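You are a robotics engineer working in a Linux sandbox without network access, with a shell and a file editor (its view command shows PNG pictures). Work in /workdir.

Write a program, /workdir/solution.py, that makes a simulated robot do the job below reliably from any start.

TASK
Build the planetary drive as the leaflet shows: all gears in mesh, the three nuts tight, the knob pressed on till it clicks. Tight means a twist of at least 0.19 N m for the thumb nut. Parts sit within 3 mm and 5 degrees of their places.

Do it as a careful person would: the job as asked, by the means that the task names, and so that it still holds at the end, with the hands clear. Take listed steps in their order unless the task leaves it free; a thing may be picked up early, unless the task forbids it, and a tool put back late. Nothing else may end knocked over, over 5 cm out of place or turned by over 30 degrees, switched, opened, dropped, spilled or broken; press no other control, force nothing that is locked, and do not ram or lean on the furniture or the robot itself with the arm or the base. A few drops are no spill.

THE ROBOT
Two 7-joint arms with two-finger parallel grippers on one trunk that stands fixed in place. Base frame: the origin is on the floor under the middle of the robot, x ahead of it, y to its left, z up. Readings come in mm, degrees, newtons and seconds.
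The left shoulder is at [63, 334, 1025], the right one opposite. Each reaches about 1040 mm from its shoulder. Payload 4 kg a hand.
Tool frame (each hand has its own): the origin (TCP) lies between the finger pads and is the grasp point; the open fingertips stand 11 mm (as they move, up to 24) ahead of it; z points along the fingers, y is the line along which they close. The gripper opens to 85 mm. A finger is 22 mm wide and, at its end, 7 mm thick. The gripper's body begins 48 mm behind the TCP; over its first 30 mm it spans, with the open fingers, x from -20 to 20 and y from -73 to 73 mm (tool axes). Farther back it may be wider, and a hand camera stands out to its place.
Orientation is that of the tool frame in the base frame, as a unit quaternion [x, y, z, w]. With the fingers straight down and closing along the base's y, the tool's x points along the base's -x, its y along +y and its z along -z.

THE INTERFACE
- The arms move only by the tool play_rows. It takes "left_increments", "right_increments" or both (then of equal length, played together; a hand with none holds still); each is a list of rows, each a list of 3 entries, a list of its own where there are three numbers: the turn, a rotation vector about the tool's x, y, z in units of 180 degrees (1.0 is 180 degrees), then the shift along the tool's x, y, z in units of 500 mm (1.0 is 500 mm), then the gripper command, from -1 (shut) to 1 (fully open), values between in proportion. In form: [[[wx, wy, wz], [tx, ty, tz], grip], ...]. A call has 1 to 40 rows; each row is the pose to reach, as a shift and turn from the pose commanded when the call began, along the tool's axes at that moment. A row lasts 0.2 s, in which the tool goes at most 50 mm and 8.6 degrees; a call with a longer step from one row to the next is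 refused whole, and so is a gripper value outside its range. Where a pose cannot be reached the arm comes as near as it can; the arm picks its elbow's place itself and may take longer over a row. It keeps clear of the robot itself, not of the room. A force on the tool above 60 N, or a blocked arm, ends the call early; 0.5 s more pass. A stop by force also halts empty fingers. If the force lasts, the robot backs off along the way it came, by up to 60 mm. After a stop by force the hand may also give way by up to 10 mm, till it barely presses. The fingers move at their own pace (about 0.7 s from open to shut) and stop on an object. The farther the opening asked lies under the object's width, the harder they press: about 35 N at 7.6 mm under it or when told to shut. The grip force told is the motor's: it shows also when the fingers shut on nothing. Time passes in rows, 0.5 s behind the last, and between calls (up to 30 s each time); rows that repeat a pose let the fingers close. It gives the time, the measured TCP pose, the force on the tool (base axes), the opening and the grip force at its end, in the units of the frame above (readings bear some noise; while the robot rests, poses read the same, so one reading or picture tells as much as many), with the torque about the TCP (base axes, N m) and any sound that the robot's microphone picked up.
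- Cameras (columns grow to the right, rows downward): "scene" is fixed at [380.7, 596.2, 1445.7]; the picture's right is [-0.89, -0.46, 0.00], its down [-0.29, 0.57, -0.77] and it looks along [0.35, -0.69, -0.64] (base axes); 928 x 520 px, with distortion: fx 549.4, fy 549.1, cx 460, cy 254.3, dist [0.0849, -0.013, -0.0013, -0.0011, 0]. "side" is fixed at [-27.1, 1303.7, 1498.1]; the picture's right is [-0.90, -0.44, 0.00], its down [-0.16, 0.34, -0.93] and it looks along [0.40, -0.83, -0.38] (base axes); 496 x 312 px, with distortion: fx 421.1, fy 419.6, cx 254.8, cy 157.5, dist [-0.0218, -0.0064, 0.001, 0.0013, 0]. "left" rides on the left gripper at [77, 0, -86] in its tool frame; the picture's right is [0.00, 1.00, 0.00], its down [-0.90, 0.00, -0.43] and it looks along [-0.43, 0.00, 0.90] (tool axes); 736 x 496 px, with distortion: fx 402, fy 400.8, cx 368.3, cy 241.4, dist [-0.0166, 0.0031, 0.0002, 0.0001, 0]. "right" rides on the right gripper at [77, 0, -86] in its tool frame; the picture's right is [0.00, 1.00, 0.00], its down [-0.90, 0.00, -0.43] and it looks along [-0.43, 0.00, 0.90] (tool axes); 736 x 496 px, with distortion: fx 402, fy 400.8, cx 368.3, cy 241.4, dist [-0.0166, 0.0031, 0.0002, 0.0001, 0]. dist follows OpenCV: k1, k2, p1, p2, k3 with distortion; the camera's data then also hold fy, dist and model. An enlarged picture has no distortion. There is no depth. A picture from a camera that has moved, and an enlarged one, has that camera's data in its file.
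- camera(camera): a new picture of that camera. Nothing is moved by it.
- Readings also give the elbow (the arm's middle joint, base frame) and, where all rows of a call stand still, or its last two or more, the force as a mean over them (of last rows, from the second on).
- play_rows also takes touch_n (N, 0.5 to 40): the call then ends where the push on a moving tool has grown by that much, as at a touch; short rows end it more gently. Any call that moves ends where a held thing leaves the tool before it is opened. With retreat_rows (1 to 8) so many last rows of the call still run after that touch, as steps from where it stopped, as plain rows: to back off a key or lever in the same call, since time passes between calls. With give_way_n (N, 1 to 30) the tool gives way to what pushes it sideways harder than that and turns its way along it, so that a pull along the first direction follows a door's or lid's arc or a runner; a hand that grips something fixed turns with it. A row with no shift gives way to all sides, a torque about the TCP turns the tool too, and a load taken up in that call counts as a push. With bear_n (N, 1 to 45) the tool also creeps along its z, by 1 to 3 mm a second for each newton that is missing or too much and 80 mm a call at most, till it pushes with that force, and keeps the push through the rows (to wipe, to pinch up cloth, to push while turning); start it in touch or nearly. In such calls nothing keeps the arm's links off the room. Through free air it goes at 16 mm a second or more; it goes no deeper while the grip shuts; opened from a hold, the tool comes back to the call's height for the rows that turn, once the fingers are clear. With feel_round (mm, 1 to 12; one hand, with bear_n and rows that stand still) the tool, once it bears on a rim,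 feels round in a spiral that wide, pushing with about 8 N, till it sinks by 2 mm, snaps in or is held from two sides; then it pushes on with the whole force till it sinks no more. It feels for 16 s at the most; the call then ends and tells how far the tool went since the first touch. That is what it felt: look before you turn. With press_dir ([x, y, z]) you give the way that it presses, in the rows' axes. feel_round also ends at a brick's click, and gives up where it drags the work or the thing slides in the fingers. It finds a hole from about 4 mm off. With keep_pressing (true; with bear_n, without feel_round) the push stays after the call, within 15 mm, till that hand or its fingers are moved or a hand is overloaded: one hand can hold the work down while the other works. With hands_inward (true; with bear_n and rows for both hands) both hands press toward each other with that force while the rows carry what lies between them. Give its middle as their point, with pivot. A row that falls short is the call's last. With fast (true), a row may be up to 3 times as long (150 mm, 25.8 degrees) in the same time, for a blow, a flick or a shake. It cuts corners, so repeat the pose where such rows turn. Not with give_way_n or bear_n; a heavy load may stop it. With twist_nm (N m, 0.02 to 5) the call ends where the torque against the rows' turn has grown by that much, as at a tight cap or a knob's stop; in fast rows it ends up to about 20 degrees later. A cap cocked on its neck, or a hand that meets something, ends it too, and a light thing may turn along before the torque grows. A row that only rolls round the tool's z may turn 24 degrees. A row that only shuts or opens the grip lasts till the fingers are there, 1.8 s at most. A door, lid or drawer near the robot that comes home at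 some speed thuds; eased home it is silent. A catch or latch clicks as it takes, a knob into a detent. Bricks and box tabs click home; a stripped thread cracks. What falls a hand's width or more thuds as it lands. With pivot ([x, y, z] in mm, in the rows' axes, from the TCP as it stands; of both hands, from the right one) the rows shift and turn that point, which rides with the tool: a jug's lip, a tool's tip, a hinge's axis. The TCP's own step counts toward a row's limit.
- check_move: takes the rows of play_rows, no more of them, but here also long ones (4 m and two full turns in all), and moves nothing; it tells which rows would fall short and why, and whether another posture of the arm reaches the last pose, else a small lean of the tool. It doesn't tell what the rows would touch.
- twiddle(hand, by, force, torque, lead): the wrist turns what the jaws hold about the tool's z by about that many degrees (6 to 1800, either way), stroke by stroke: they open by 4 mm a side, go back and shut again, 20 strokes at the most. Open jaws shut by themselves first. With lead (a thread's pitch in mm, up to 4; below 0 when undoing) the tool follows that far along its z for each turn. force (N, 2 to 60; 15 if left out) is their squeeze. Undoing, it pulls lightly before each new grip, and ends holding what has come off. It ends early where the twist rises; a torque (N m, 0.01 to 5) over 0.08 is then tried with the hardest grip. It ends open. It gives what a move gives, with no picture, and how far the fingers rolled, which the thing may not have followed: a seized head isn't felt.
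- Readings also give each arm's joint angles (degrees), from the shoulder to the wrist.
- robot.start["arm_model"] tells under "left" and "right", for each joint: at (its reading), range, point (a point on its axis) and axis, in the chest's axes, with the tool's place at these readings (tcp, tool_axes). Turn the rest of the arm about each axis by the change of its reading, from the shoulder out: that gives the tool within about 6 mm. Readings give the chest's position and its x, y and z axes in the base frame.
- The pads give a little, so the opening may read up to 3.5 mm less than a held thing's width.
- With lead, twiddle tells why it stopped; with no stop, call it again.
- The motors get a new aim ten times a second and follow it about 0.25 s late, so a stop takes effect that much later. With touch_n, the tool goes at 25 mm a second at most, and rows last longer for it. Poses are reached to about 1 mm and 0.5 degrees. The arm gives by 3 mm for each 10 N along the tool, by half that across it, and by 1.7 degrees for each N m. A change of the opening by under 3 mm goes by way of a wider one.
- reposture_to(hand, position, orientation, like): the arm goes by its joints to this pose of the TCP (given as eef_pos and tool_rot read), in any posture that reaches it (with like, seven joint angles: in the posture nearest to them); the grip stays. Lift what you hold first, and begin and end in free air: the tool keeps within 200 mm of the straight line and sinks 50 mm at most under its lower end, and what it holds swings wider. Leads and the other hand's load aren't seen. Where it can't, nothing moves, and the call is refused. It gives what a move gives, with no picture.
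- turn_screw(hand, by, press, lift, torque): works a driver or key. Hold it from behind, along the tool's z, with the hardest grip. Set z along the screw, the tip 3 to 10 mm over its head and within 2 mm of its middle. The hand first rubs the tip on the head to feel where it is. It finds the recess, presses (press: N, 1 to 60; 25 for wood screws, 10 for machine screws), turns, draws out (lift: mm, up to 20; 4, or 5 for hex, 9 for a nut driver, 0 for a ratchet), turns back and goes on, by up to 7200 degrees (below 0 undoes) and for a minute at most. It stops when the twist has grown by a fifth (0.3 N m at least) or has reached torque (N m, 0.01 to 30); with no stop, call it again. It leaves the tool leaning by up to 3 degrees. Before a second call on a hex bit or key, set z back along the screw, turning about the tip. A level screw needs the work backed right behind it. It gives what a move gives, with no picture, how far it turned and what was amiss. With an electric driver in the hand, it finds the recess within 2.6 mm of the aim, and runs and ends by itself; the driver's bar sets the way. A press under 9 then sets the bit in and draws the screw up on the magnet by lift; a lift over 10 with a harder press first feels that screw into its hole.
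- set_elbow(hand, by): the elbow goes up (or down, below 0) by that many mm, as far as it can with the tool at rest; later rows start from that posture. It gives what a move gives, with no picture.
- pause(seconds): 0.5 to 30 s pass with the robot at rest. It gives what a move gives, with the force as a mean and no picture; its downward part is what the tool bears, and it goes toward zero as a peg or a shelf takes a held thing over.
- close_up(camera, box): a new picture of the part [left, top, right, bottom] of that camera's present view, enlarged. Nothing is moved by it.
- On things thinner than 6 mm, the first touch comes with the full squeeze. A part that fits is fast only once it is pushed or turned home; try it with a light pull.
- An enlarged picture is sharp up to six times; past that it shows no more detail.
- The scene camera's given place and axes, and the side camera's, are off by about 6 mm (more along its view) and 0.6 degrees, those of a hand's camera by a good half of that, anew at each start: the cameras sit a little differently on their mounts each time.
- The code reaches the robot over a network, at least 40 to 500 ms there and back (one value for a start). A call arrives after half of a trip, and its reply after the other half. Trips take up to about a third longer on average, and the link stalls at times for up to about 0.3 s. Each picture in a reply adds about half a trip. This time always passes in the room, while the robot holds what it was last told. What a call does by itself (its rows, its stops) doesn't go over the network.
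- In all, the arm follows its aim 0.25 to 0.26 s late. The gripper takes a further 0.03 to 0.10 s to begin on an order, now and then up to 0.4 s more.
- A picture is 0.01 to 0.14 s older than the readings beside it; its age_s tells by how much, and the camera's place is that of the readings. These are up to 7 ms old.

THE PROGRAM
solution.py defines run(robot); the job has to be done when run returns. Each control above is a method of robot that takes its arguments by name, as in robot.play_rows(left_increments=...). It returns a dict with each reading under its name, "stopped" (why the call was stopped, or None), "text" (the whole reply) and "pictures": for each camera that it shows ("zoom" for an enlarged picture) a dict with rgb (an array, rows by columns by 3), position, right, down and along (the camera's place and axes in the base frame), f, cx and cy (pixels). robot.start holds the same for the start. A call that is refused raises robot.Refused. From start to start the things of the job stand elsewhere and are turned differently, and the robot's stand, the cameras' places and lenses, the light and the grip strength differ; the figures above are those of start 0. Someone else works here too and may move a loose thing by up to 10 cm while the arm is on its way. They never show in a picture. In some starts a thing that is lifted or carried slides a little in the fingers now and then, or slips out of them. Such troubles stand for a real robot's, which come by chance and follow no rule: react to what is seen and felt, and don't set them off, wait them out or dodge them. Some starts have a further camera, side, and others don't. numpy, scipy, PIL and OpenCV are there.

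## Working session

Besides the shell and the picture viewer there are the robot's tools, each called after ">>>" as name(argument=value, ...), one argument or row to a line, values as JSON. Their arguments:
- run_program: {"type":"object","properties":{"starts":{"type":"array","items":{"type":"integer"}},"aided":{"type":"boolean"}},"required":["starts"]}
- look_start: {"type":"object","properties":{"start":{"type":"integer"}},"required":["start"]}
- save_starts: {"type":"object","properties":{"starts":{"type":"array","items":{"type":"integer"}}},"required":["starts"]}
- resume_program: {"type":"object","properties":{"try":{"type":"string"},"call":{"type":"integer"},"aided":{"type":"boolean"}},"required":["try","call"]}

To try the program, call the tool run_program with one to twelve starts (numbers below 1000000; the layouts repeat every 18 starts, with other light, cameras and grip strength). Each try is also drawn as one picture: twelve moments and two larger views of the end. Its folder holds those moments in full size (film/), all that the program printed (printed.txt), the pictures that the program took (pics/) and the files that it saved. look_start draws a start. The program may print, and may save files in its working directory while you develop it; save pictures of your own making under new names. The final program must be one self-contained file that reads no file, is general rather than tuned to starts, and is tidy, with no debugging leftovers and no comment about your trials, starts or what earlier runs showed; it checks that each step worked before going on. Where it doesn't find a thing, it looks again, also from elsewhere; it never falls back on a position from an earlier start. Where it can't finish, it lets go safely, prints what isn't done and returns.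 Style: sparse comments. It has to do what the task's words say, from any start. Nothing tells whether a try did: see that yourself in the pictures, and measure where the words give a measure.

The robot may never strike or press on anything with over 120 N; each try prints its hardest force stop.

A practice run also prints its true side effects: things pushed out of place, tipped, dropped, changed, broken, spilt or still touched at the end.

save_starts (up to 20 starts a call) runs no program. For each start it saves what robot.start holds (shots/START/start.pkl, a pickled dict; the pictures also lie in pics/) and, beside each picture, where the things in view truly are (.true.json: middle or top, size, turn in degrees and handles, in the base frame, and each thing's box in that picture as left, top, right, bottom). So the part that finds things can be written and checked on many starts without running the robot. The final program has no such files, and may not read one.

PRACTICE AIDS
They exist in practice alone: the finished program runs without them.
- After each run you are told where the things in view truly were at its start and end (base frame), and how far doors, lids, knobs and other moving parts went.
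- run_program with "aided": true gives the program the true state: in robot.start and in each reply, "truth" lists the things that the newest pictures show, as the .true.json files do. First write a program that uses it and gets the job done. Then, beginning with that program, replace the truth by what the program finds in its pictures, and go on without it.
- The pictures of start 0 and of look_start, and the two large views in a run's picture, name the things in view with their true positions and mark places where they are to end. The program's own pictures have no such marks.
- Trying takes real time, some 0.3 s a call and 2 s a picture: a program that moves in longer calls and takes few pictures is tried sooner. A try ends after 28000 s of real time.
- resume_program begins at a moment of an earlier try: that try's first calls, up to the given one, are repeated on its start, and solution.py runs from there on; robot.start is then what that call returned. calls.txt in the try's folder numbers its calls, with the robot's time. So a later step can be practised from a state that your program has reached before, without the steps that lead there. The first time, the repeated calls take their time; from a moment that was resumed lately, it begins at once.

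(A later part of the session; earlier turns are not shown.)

View /workdir/tmp/scenes0.png

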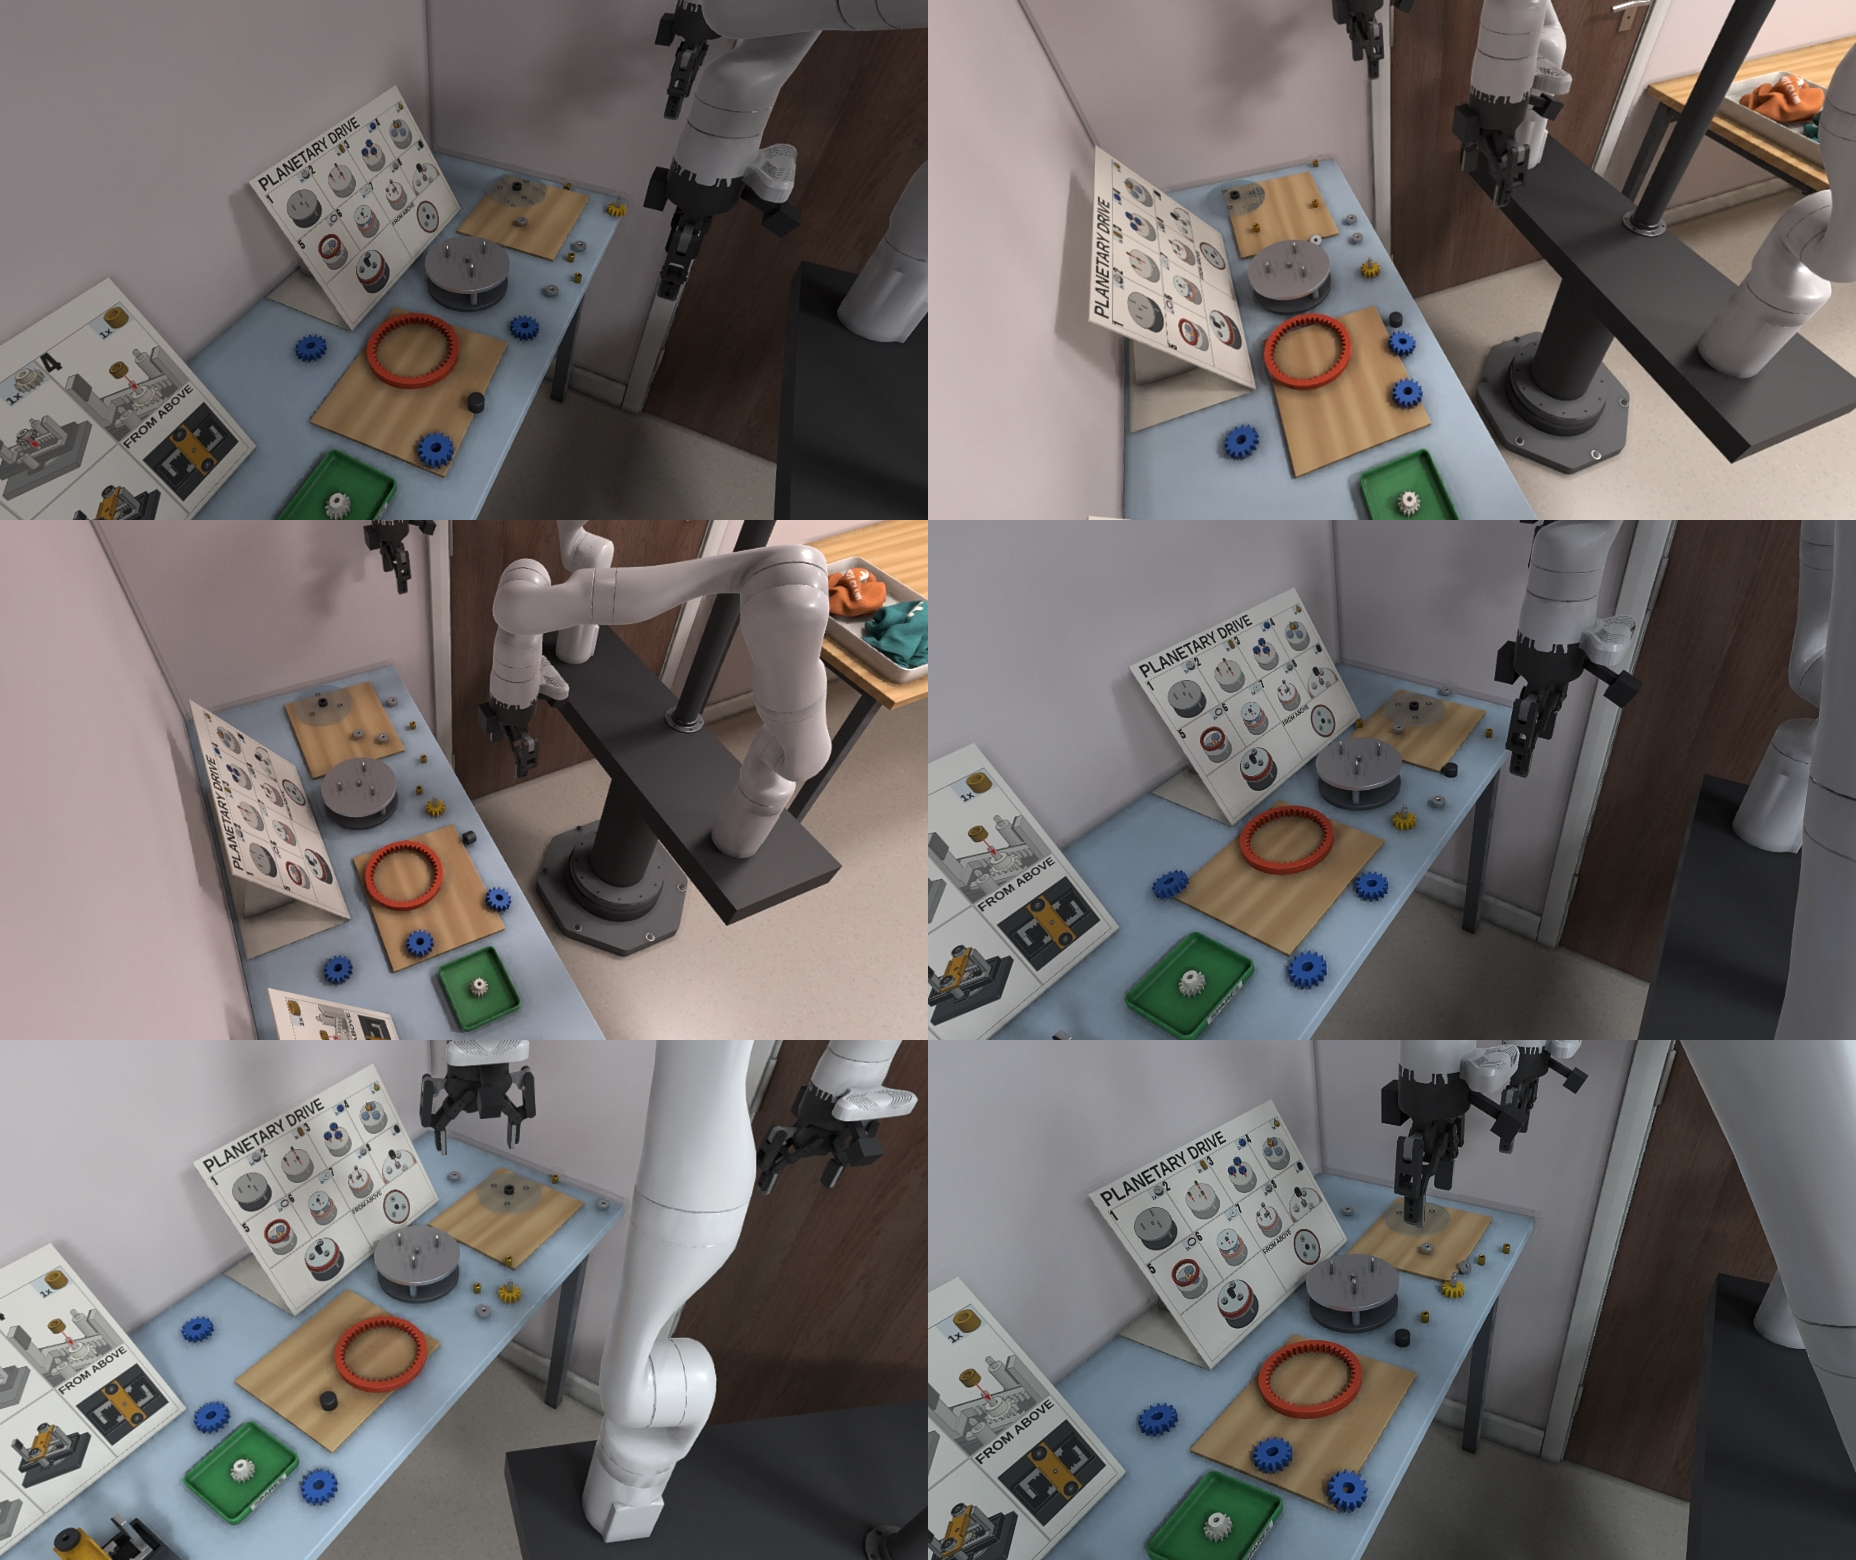

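View /workdir/tmp/scenes1.png

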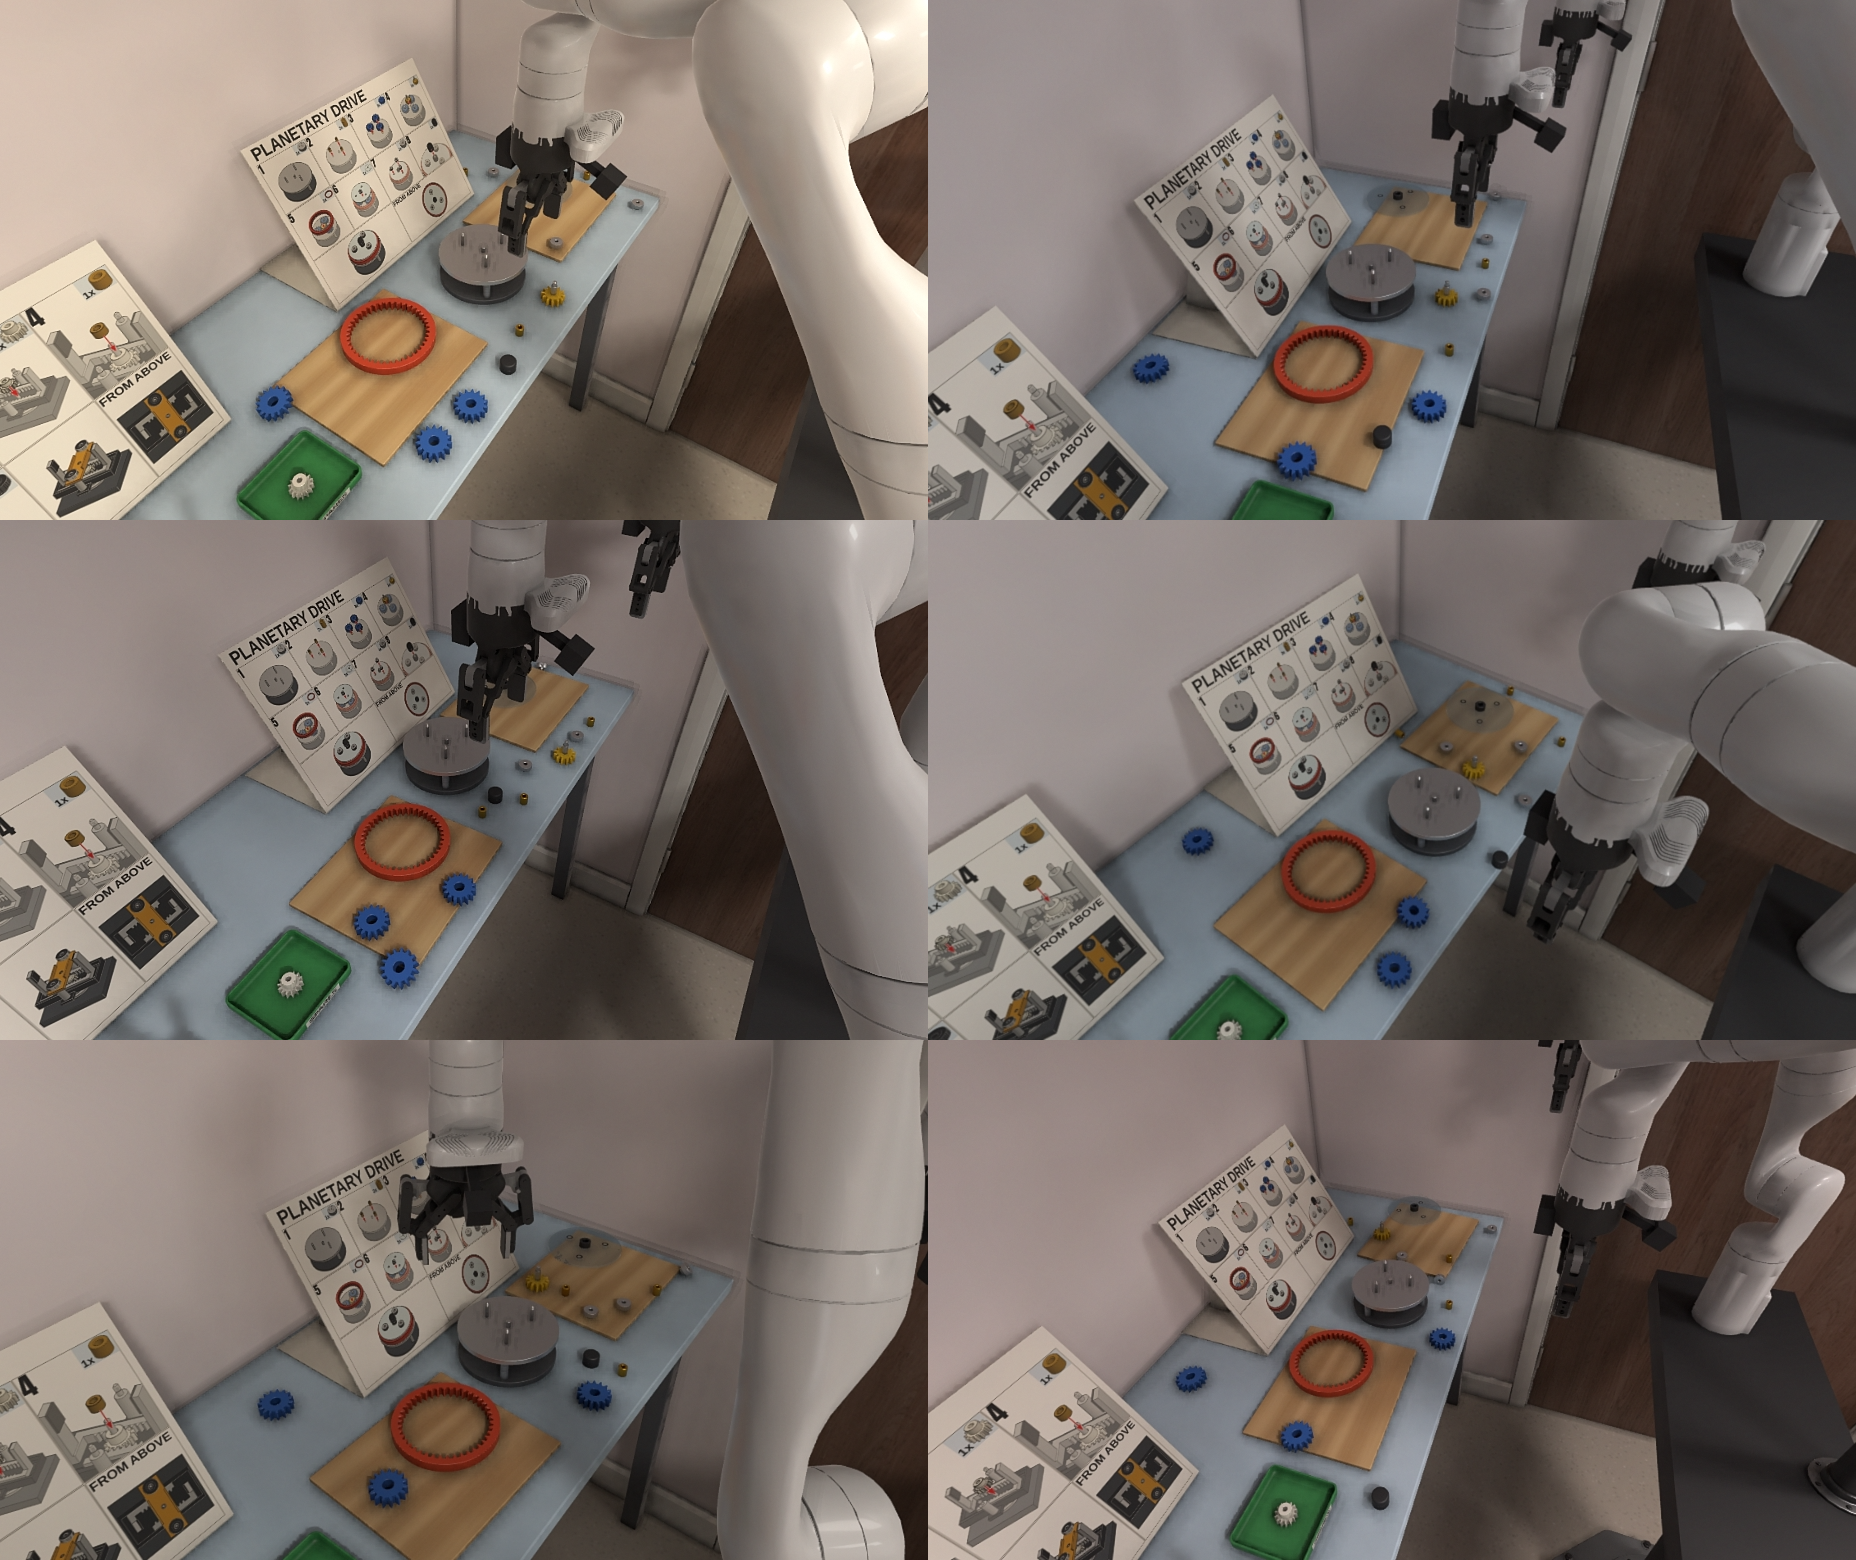

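```bash
cd /workdir; cat > solution.py <<'E'
import numpy as np, cv2, pickle
from scipy.spatial.transform import Rotation as Rot

def run(robot):
    st = robot.start
    print([t for t in st['truth']][:2])
    P={h:np.array(st[h+'_eef_pos'],float) for h in ('left','right')}
    R={h:Rot.from_quat(st[h+'_tool_rot']) for h in ('left','right')}
    def move(h,p,r,g=1):
        p=np.array(p,float)
        d=R[h].inv().apply(p-P[h]); w=(R[h].inv()*r).as_rotvec(degrees=True)
        n=int(max(np.linalg.norm(d)/40,np.linalg.norm(w)/8,1))+1
        rows=[[list(w*k/n/180),list(d*k/n/500),g] for k in range(1,n+1)]
        o=robot.play_rows(**{h+'_increments':rows})
        P[h]=p;R[h]=r
        return o
    down=Rot.from_quat([0,1,0,0])
    o=move('right',[600,-200,1050],down*Rot.from_euler('y',-35,degrees=True))
    print(o['text'],o.keys(),o['pictures'].keys())
    o=robot.camera(camera='right'); print(o['text'])
    o=robot.close_up(camera='right',box=[150,50,590,346]); print(o['text'],{k:(v if k!='rgb' else v.shape) for k,v in o['pictures']['zoom'].items()})
    for b in ([245,80,465,330],[250,150,370,240],[340,85,460,175],[300,190,420,280],[350,140,470,240],[330,230,430,310],[420,230,515,315],[600,190,635,225],[480,165,555,215],[455,385,500,420],[535,235,595,300]):
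        o=robot.close_up(camera='scene',box=b); print(o['text'][-200:],{k:(v if k!='rgb' else v.shape) for k,v in o['pictures']['zoom'].items() if k in('rgb','f')})
E
```

```text
(no output)
```

>>> run_program(
  starts=[0],
  aided=true,
)

```text
start 0: the program ran to its end; ended at 5 s after 14 calls; force stops 0; side effects: none; picture: runs/002_start0/film.png
truly, at the start (base frame, mm): drive base middle [721.0, -102.0, 783.0], turned -83.0 degrees; brass bush middle [656.0, -514.0, 746.0], turned -176.0 degrees; planet gear middle [600.0, 239.0, 755.0], turned 155.0 degrees; brass bush middle [566.0, -261.0, 748.0], turned 59.0 degrees; planet gear middle [578.0, -40.0, 747.0], turned -94.0 degrees; brass bush middle [535.0, -207.0, 748.0], turned -119.0 degrees; planet gear middle [880.0, 164.0, 747.0], turned 167.0 degrees; sun gear middle [528.0, -470.0, 762.0], turned -45.0 degrees; ring gear middle [723.0, 95.0, 755.0], turned -86.0 degrees; gear cover middle [759.0, -443.0, 756.0], turned -73.0 degrees; thumb nut middle [696.0, -319.0, 755.0], turned -129.0 degrees; thumb nut middle [566.0, -149.0, 747.0], turned -112.0 degrees; thumb nut middle [561.0, -304.0, 747.0], turned -90.0 degrees; hand knob middle [583.0, 144.0, 758.0], turned 143.0 degrees; sun gear board middle [706.0, -369.0, 744.0], turned -90.0 degrees; ring gear board middle [692.0, 140.0, 744.0], turned -86.0 degrees
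truly, at the end (base frame, mm): drive base middle [721.0, -102.0, 783.0], turned -83.0 degrees; brass bush middle [656.0, -514.0, 746.0], turned -176.0 degrees; planet gear middle [600.0, 239.0, 755.0], turned 155.0 degrees; brass bush middle [566.0, -261.0, 748.0], turned 59.0 degrees; planet gear middle [578.0, -40.0, 747.0], turned -94.0 degrees; brass bush middle [535.0, -207.0, 748.0], turned -119.0 degrees; planet gear middle [880.0, 164.0, 747.0], turned 167.0 degrees; sun gear middle [528.0, -470.0, 762.0], turned -45.0 degrees; ring gear middle [723.0, 95.0, 755.0], turned -86.0 degrees; gear cover middle [759.0, -443.0, 756.0], turned -73.0 degrees; thumb nut middle [696.0, -319.0, 755.0], turned -129.0 degrees; thumb nut middle [566.0, -149.0, 747.0], turned -112.0 degrees; thumb nut middle [561.0, -304.0, 747.0], turned -90.0 degrees; hand knob middle [583.0, 144.0, 758.0], turned 143.0 degrees; sun gear board middle [706.0, -369.0, 744.0], turned -90.0 degrees; leaflet middle [941.0, -110.0, 873.0], turned -90.0 degrees
 'yaw': -176.0, 'tilt': 90, 'foot_top_z': [737.0, 756.0]}]
t: 1.6
left_eef_pos: [375.4, 25.3, 1015.3]
left_tool_rot: [0.0, 1.0, 0.0, 0.0]
left_wrist_force: [-0.1, 0.6, 0.0]
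left_moment: [-0.02, -0.01, 0.03]
left_gripper_width: 85.2
left_finger_force: 0.1
left_joint angles: [40.4, 19.6, -4.8, 88.5, 1.7, 72.1, 134.5]
left_elbow: [169.1, 243.8, 1420.4]
right_eef_pos: [602.4, -198.8, 1050.9]
right_tool_rot: [0.001, 0.955, -0.002, 0.297]
right_wrist_force: [-0.5, -0.3, 0.1]
right_moment: [0.0, -0.01, 0.01]
right_gripper_width: 85.4
right_finger_force: 0.0
right_joint angles: [-16.9, 20.9, -49.6, 98.6, 47.0, 43.9, 125.2]
right_elbow: [193.4, -379.6, 1420.1]
right joints allow a turn about the tool's z of: [360.0, -60.0]
chest position: [-0.1, 0.1, 1024.7]
chest axes: [[1.0, 0.0, 0.0], [0.0, 1.0, 0.0], [0.0, 0.0, 1.0]] dict_keys(['stopped', 'text', 't', 'left_eef_pos', 'left_tool_rot', 'left_wrist_force', 'left_moment', 'left_gripper_width', 'left_finger_force', 'left_joint angles', 'left_elbow', 'right_eef_pos', 'right_tool_rot', 'right_wrist_force', 'right_moment', 'right_gripper_width', 'right_finger_force', 'right_joint angles', 'right_elbow', "right joints allow a turn about the tool's z of", 'chest position', 'chest axes', 'truth', 'pictures']) dict_keys([])
taken
1.66 times; it has an f, cx and cy of its own {'position': array([ 490.1, -198.5, 1078.7]), 'right': array([ 0.003 ,  1.    , -0.0015]), 'down': array([ 4.964e-01, -2.000e-04,  8.681e-01]), 'along': array([ 0.8681, -0.0034, -0.4964]), 'f': 667.0, 'cx': 365.1, 'cy': 322.6, 'age_s': 0.018, 'rgb': (499, 736, 3)}
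2.09 times; it has an f, cx and cy of its own {'f': 1146.3, 'rgb': (518, 928, 3)}
5.78 times; it has an f, cx and cy of its own {'f': 3176.2, 'rgb': (518, 928, 3)}
5.81 times; it has an f, cx and cy of its own {'f': 3193.5, 'rgb': (518, 928, 3)}
5.77 times; it has an f, cx and cy of its own {'f': 3167.6, 'rgb': (518, 928, 3)}
5.20 times; it has an f, cx and cy of its own {'f': 2858.8, 'rgb': (518, 928, 3)}
6.48 times; it has an f, cx and cy of its own {'f': 3562.0, 'rgb': (518, 928, 3)}
6.10 times; it has an f, cx and cy of its own {'f': 3351.7, 'rgb': (518, 928, 3)}
14.86 times; it has an f, cx and cy of its own {'f': 8165.3, 'rgb': (518, 928, 3)}
10.38 times; it has an f, cx and cy of its own {'f': 5703.8, 'rgb': (518, 928, 3)}
15.00 times; it has an f, cx and cy of its own {'f': 8241.8, 'rgb': (518, 928, 3)}
7.99 times; it has an f, cx and cy of its own {'f': 4388.1, 'rgb': (518, 928, 3)}
```

```bash
cd /workdir; ls -R runs/002_start0 | head -70; cat runs/002_start0/calls.txt | cut -c1-200; cat > dev/mont.py <<'E'
import sys,cv2,numpy as np
# mont.py out cols width files...
out,cols,w=sys.argv[1],int(sys.argv[2]),int(sys.argv[3])
ims=[]
for f in sys.argv[4:]:
    i=cv2.imread(f); i=cv2.resize(i,(w,int(i.shape[0]*w/i.shape[1])),interpolation=cv2.INTER_AREA)
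    cv2.putText(i,f.split('/')[-1],(4,14),0,0.45,(0,255,255),1); ims.append(i)
rows=[]
for k in range(0,len(ims),cols):
    r=ims[k:k+cols]; h=max(i.shape[0] for i in r)
    r=[cv2.copyMakeBorder(i,0,h-i.shape[0],0,0,0) for i in r]+[np.zeros((h,w,3),np.uint8)]*(cols-len(r))
    rows.append(np.hstack(r))
cv2.imwrite(out,np.vstack(rows))
E
f=(runs/002_start0/pics/*zoom*.png); python3 dev/mont.py tmp/a.png 2 928 ${f[@]:0:6}; python3 dev/mont.py tmp/b.png 2 928 ${f[@]:6:6}
```

```text
runs/002_start0:
calls.txt
film
film.png
pics
printed.txt
solution.py

runs/002_start0/film:
00_0s.png
01_0s.png
02_0s.png
03_0s.png
04_0s.png
05_0s.png
06_5s.png
07_5s.png
08_5s.png
09_5s.png
10_5s.png
11_5s.png

runs/002_start0/pics:
000_left.json
000_left.png
000_right.json
000_right.png
000_scene.json
000_scene.png
000_side.json
000_side.png
002_right.json
002_right.png
003_zoom.json
003_zoom.png
004_zoom.json
004_zoom.png
005_zoom.json
005_zoom.png
006_zoom.json
006_zoom.png
007_zoom.json
007_zoom.png
008_zoom.json
008_zoom.png
009_zoom.json
009_zoom.png
010_zoom.json
010_zoom.png
011_zoom.json
011_zoom.png
012_zoom.json
012_zoom.png
013_zoom.json
013_zoom.png
014_zoom.json
014_zoom.png
1 1.6 s play_rows
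2 1.8 s camera
3 2.0 s close_up
4 2.3 s close_up
5 2.5 s close_up
6 2.8 s close_up
7 3.0 s close_up
8 3.2 s close_up
9 3.5 s close_up
10 3.8 s close_up
11 4.0 s close_up
12 4.3 s close_up
13 4.6 s close_up
14 4.8 s close_up
```

View /workdir/tmp/a.png

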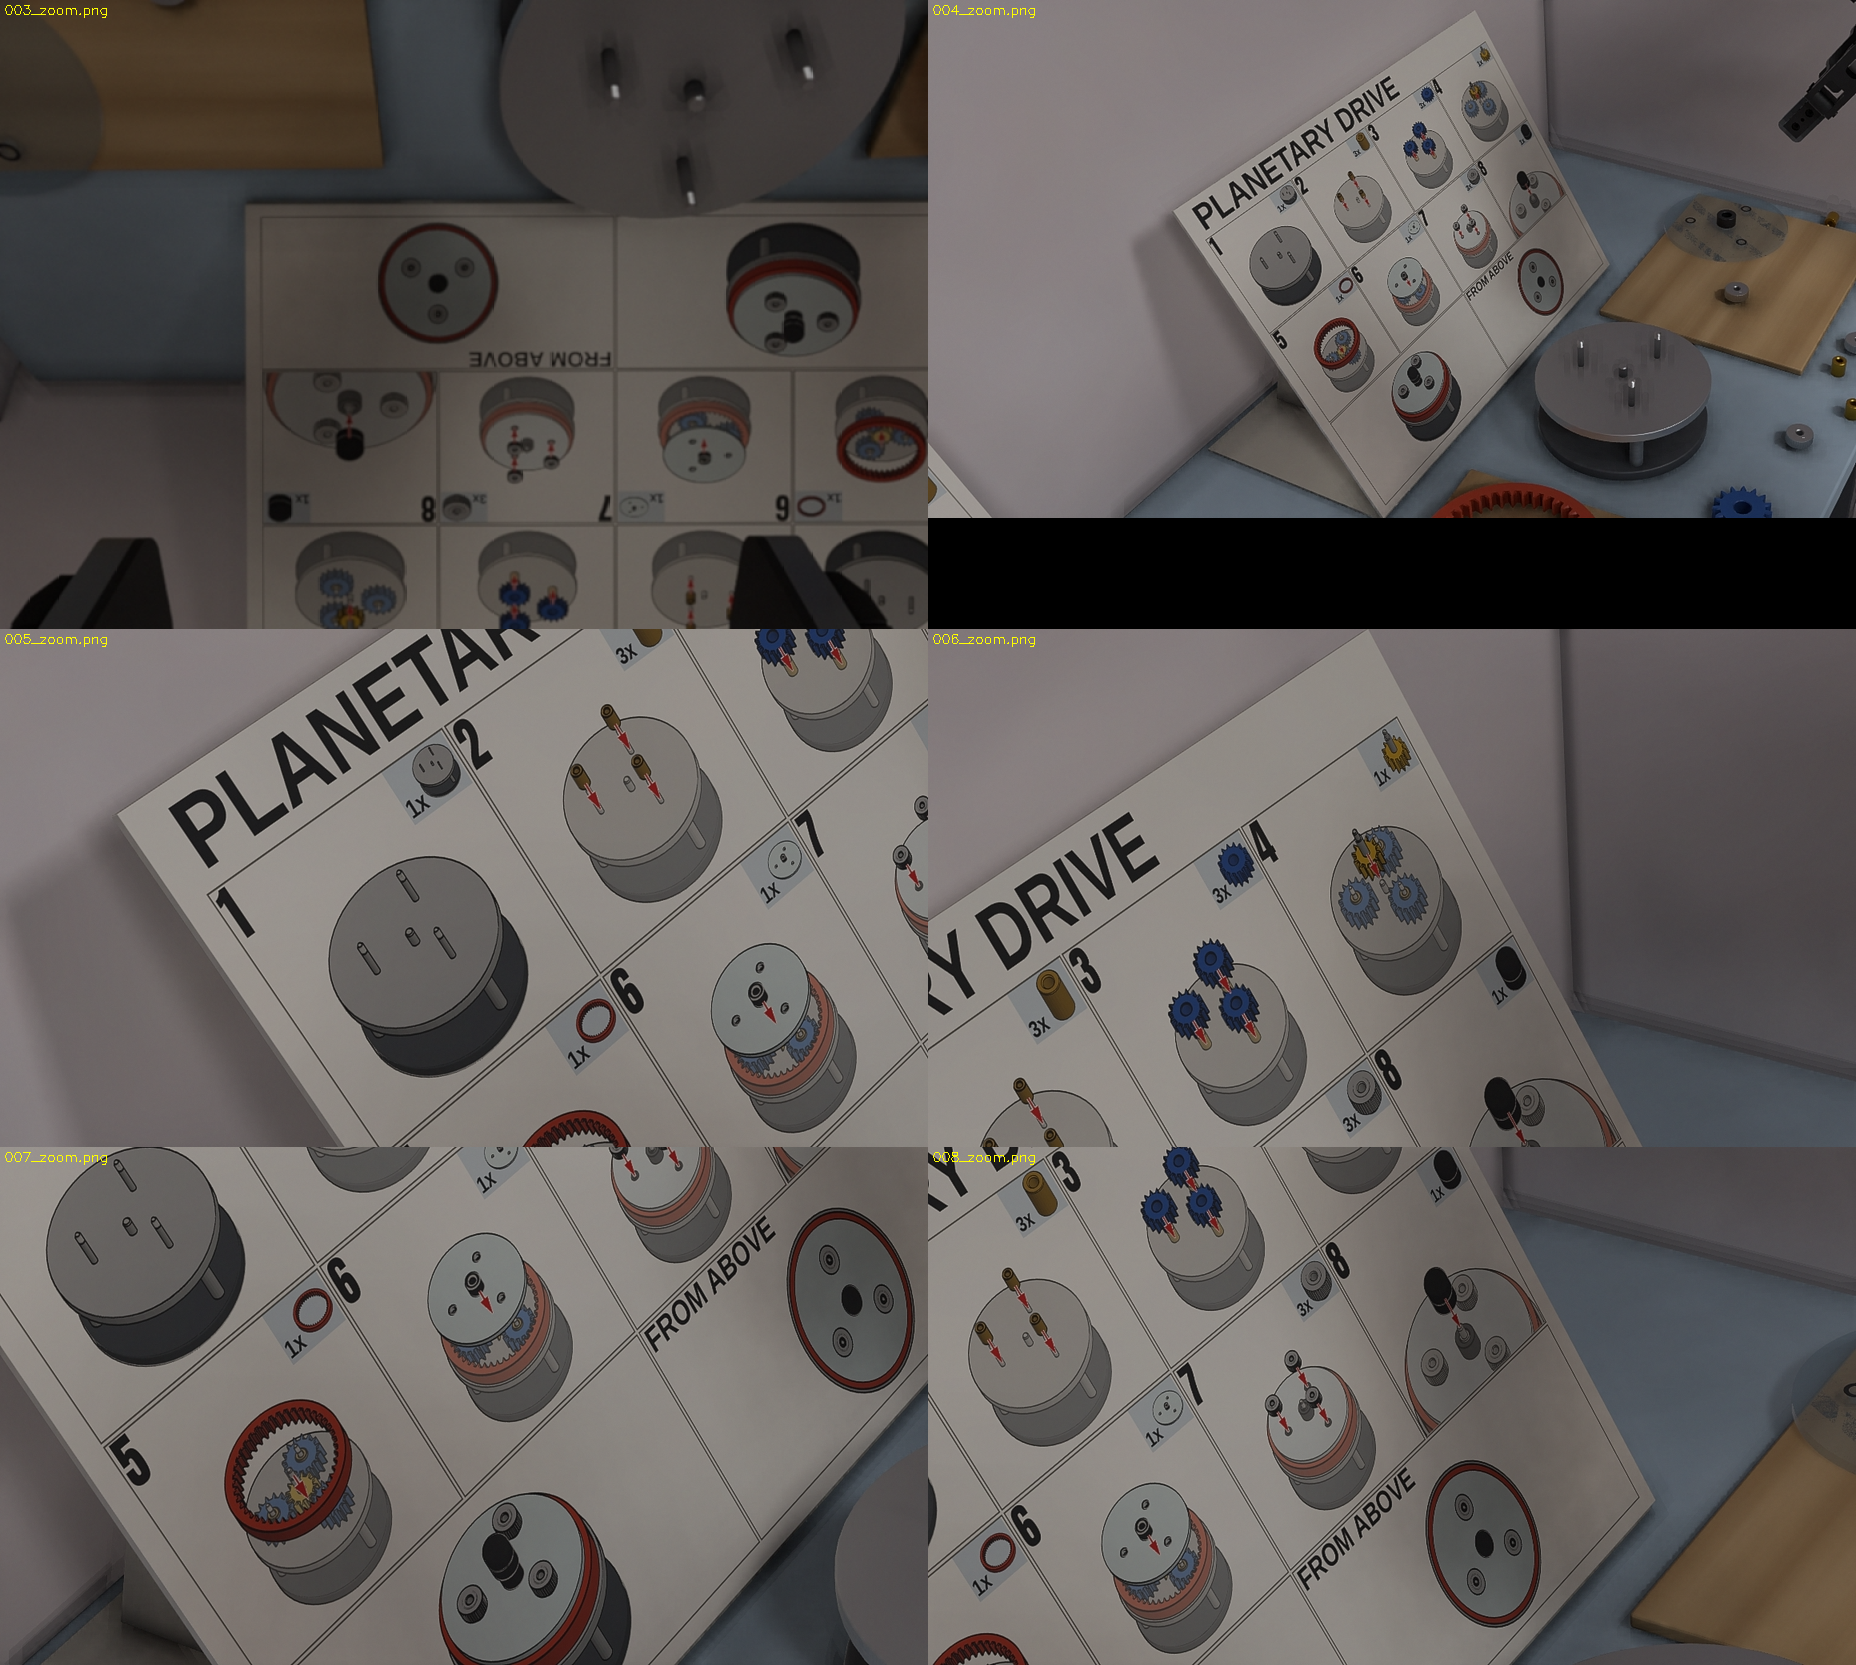

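View /workdir/tmp/b.png

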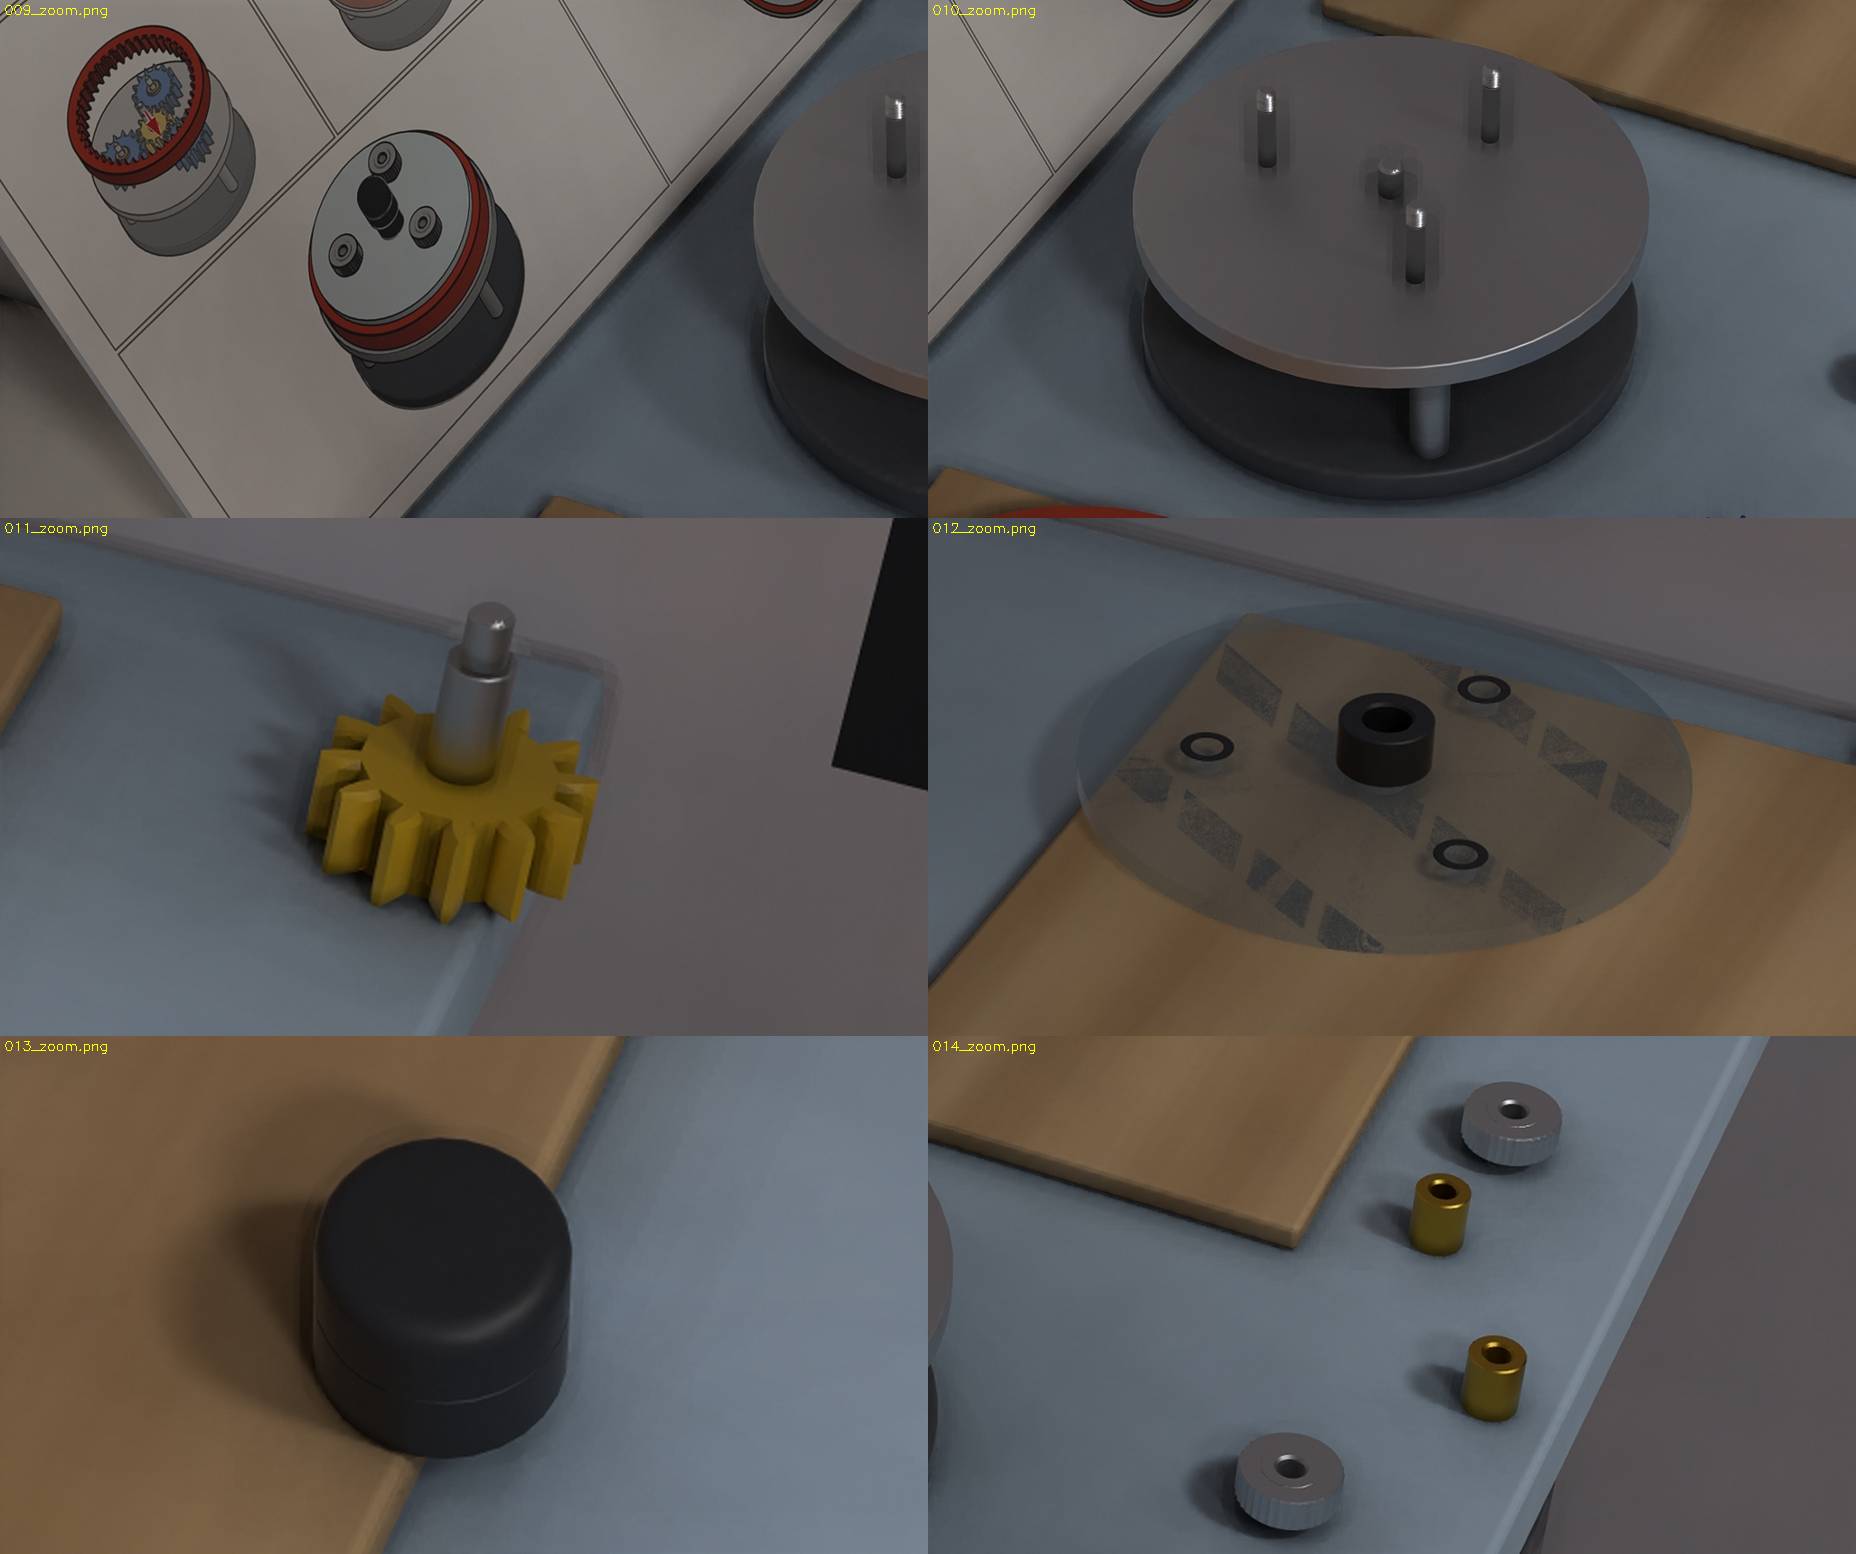

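```bash
cd /workdir; pip list 2>/dev/null | head -40; cat > dev/lib0.py <<'E'
import numpy as np, cv2, json, time
from scipy.spatial.transform import Rotation as Rot
FLIP=np.diag([1.,-1,-1])
SH={'left':np.array([60.,330,1025]),'right':np.array([60.,-330,1025])}
def rv(v): return Rot.from_rotvec(np.asarray(v,float),degrees=True).as_matrix()
def rz(a): return rv([0,0,a])
def wrap(a): return (a+180)%360-180
def ori(psi,lean): return rz(psi)@rv([0,-lean,0])@FLIP
def bearing(h,p): return np.degrees(np.arctan2(p[1]-SH[h][1],p[0]-SH[h][0]))
def split(h,p,R):
    z=R[:,2]; ax=np.cross([0,0,-1.],z); s=np.linalg.norm(ax)
    sw=ax/max(s,1e-9)*np.degrees(np.arctan2(s,-z[2]))
    x=rv(-sw)@R[:,0]; psi=np.degrees(np.arctan2(x[1],x[0]))
    mid=bearing(h,p)+(25 if h=='right' else -25)
    return sw,mid+wrap(psi-mid)
CAM=np.array([77,0,-86.])
class Bot:
    def __init__(s,robot):
        s.r=robot; s.last=robot.start; s.log=[]; s.n=0
        s.P={h:np.array(s.last[h+'_eef_pos'],float) for h in SH}
        s.R={h:Rot.from_quat(s.last[h+'_tool_rot']).as_matrix() for h in SH}
        s.g={h:1. for h in SH}
    def call(s,name,**k):
        t=time.time()
        o=getattr(s.r,name)(**k); s.n+=1
        s.log.append(dict(n=s.n,name=name,real=time.time()-t,**{a:b for a,b in o.items() if a not in('pictures','text')}))
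        if 'left_eef_pos' in o: s.last=o
        return o
    def meas(s,h): return np.array(s.last[h+'_eef_pos']),Rot.from_quat(s.last[h+'_tool_rot']).as_matrix()
    def sync(s,h): s.P[h],s.R[h]=s.meas(h)
    def move(s,h,p=None,R=None,w=None,step=45,turn=8,hold=0,**k):
        p=s.P[h] if p is None else np.array(p,float); R=s.R[h] if R is None else R
        if w is not None: s.g[h]=float(np.clip(w/42.5-1,-1,1))
        p0=s.P[h]; a0,b0=split(h,p0,s.R[h]); a1,b1=split(h,p,R)
        n=int(max(np.linalg.norm(p-p0)/step,(np.linalg.norm(a1-a0)*.5+np.hypot(np.linalg.norm(a1-a0),b1-b0))/turn))+1
        path=[(p0+(p-p0)*t,rv(a0+(a1-a0)*t)@rz(b0+(b1-b0)*t)@FLIP) for t in np.arange(1,n+1)/n]
        path+=path[-1:]*hold
        for i in range(0,len(path),40):
            c=path[i:i+40]
            rows=[[(Rot.from_matrix(s.R[h].T@r).as_rotvec()/np.pi).tolist(),(s.R[h].T@(q-s.P[h])/500).tolist(),s.g[h]] for q,r in c]
            o=s.call('play_rows',**{h+'_increments':rows},**k)
            s.P[h],s.R[h]=c[-1]
            if o['stopped']: print('STOP',o['stopped']); s.sync(h); break
        return o
    def err(s,h):
        p,R=s.meas(h); return np.round(p-s.P[h],1),np.round(Rot.from_matrix(R@s.R[h].T).as_rotvec(degrees=True),2)
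    def view(s,h,target,psi,lean,dist,**k):
        R=ori(psi,lean); d=R@np.array([-.33,0,.944])
        return s.move(h,np.array(target)-d*dist-R@CAM,R,**k)
    def zoom(s,h,target,rad):
        p,R=s.meas(h); c=p+R@CAM
        A=R@np.array([[0,1,0],[-.9035,0,-.4286],[-.4286,0,.9035]]).T
        v=A.T@(np.array(target)-c); u=368+402*v[0]/v[2]; w=243+402*v[1]/v[2]; r=max(402*rad/v[2],41)
        b=[max(u-r*1.484,0),max(w-r,0),min(u+r*1.484,736),min(w+r,496)]
        return s.call('close_up',camera=h,box=[int(x) for x in b])
    def save(s): json.dump(s.log,open('log.json','w'),default=lambda x:np.asarray(x).tolist())
E
cat > dev/e1.py <<'E'
def run(robot):
    b=Bot(robot); T=robot.start['truth']
    get=lambda n:[np.array(t['centre']) for t in T if t['name']==n]
    try:
        h='right'
        L=np.array([880,-110,810.])
        for psi,lean,d in [(90,30,330),(15,45,300),(-50,35,330),(15,20,300),(60,50,300)]:
            b.view(h,L,psi,lean,d); print('a',b.err(h),b.last['right_elbow'],b.last['right_joint angles'],round(b.log[-1]['real'],2),b.last['t'])
            b.call('pause',seconds=0.5); print('b',b.err(h)); o=b.call('camera',camera=h); print(list(o.keys())[:6],round(b.log[-1]['real'],2))
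        B=get('drive base')[0]; B[2]=810
        for psi,lean,d in [(20,20,200),(-40,45,170),(70,45,170),(20,75,220)]:
            b.view(h,B,psi,lean,d,hold=2); print('a',b.err(h),b.last['right_elbow'],b.last['right_joint angles']); b.call('camera',camera=h); b.zoom(h,B,45)
        b.zoom(h,B+[0,0,8],20)
        b.view(h,B,20,25,250)
        for n,i,rad in [('gear cover',0,55),('sun gear',0,32),('brass bush',1,15),('thumb nut',1,20)]:
            c=get(n)[i]
            for psi,lean,d in [(-30,20,170),(-30,65,190)]:
                b.view(h,c,psi,lean,d,hold=2); print(n,b.err(h),b.last['right_elbow']); b.zoom(h,c,rad)
            b.view(h,c,-30,25,250)
        b.move(h,[450,-330,1000],ori(0,20))
        h='left'
        for psi,lean,d in [(-90,35,330),(-25,45,300),(20,50,330),(-25,30,330),(-60,55,300)]:
            b.view(h,L,psi,lean,d,hold=2); print('a',b.err(h),b.last['left_elbow'],b.last['left_joint angles']); b.call('camera',camera=h)
        for n,i,rad in [('ring gear',0,85),('planet gear',0,32),('hand knob',0,20)]:
            c=get(n)[i]
            for psi,lean,d in [(-20,20,190),(-20,65,190)]:
                b.view(h,c,psi,lean,d,hold=2); print(n,b.err(h)); b.zoom(h,c,rad)
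                if rad>80: b.zoom(h,c+[65,0,0],20)
            b.view(h,c,-20,25,250)
    finally: b.save()
E
cat dev/lib0.py dev/e1.py > solution.py
```

```text
(no output)
```

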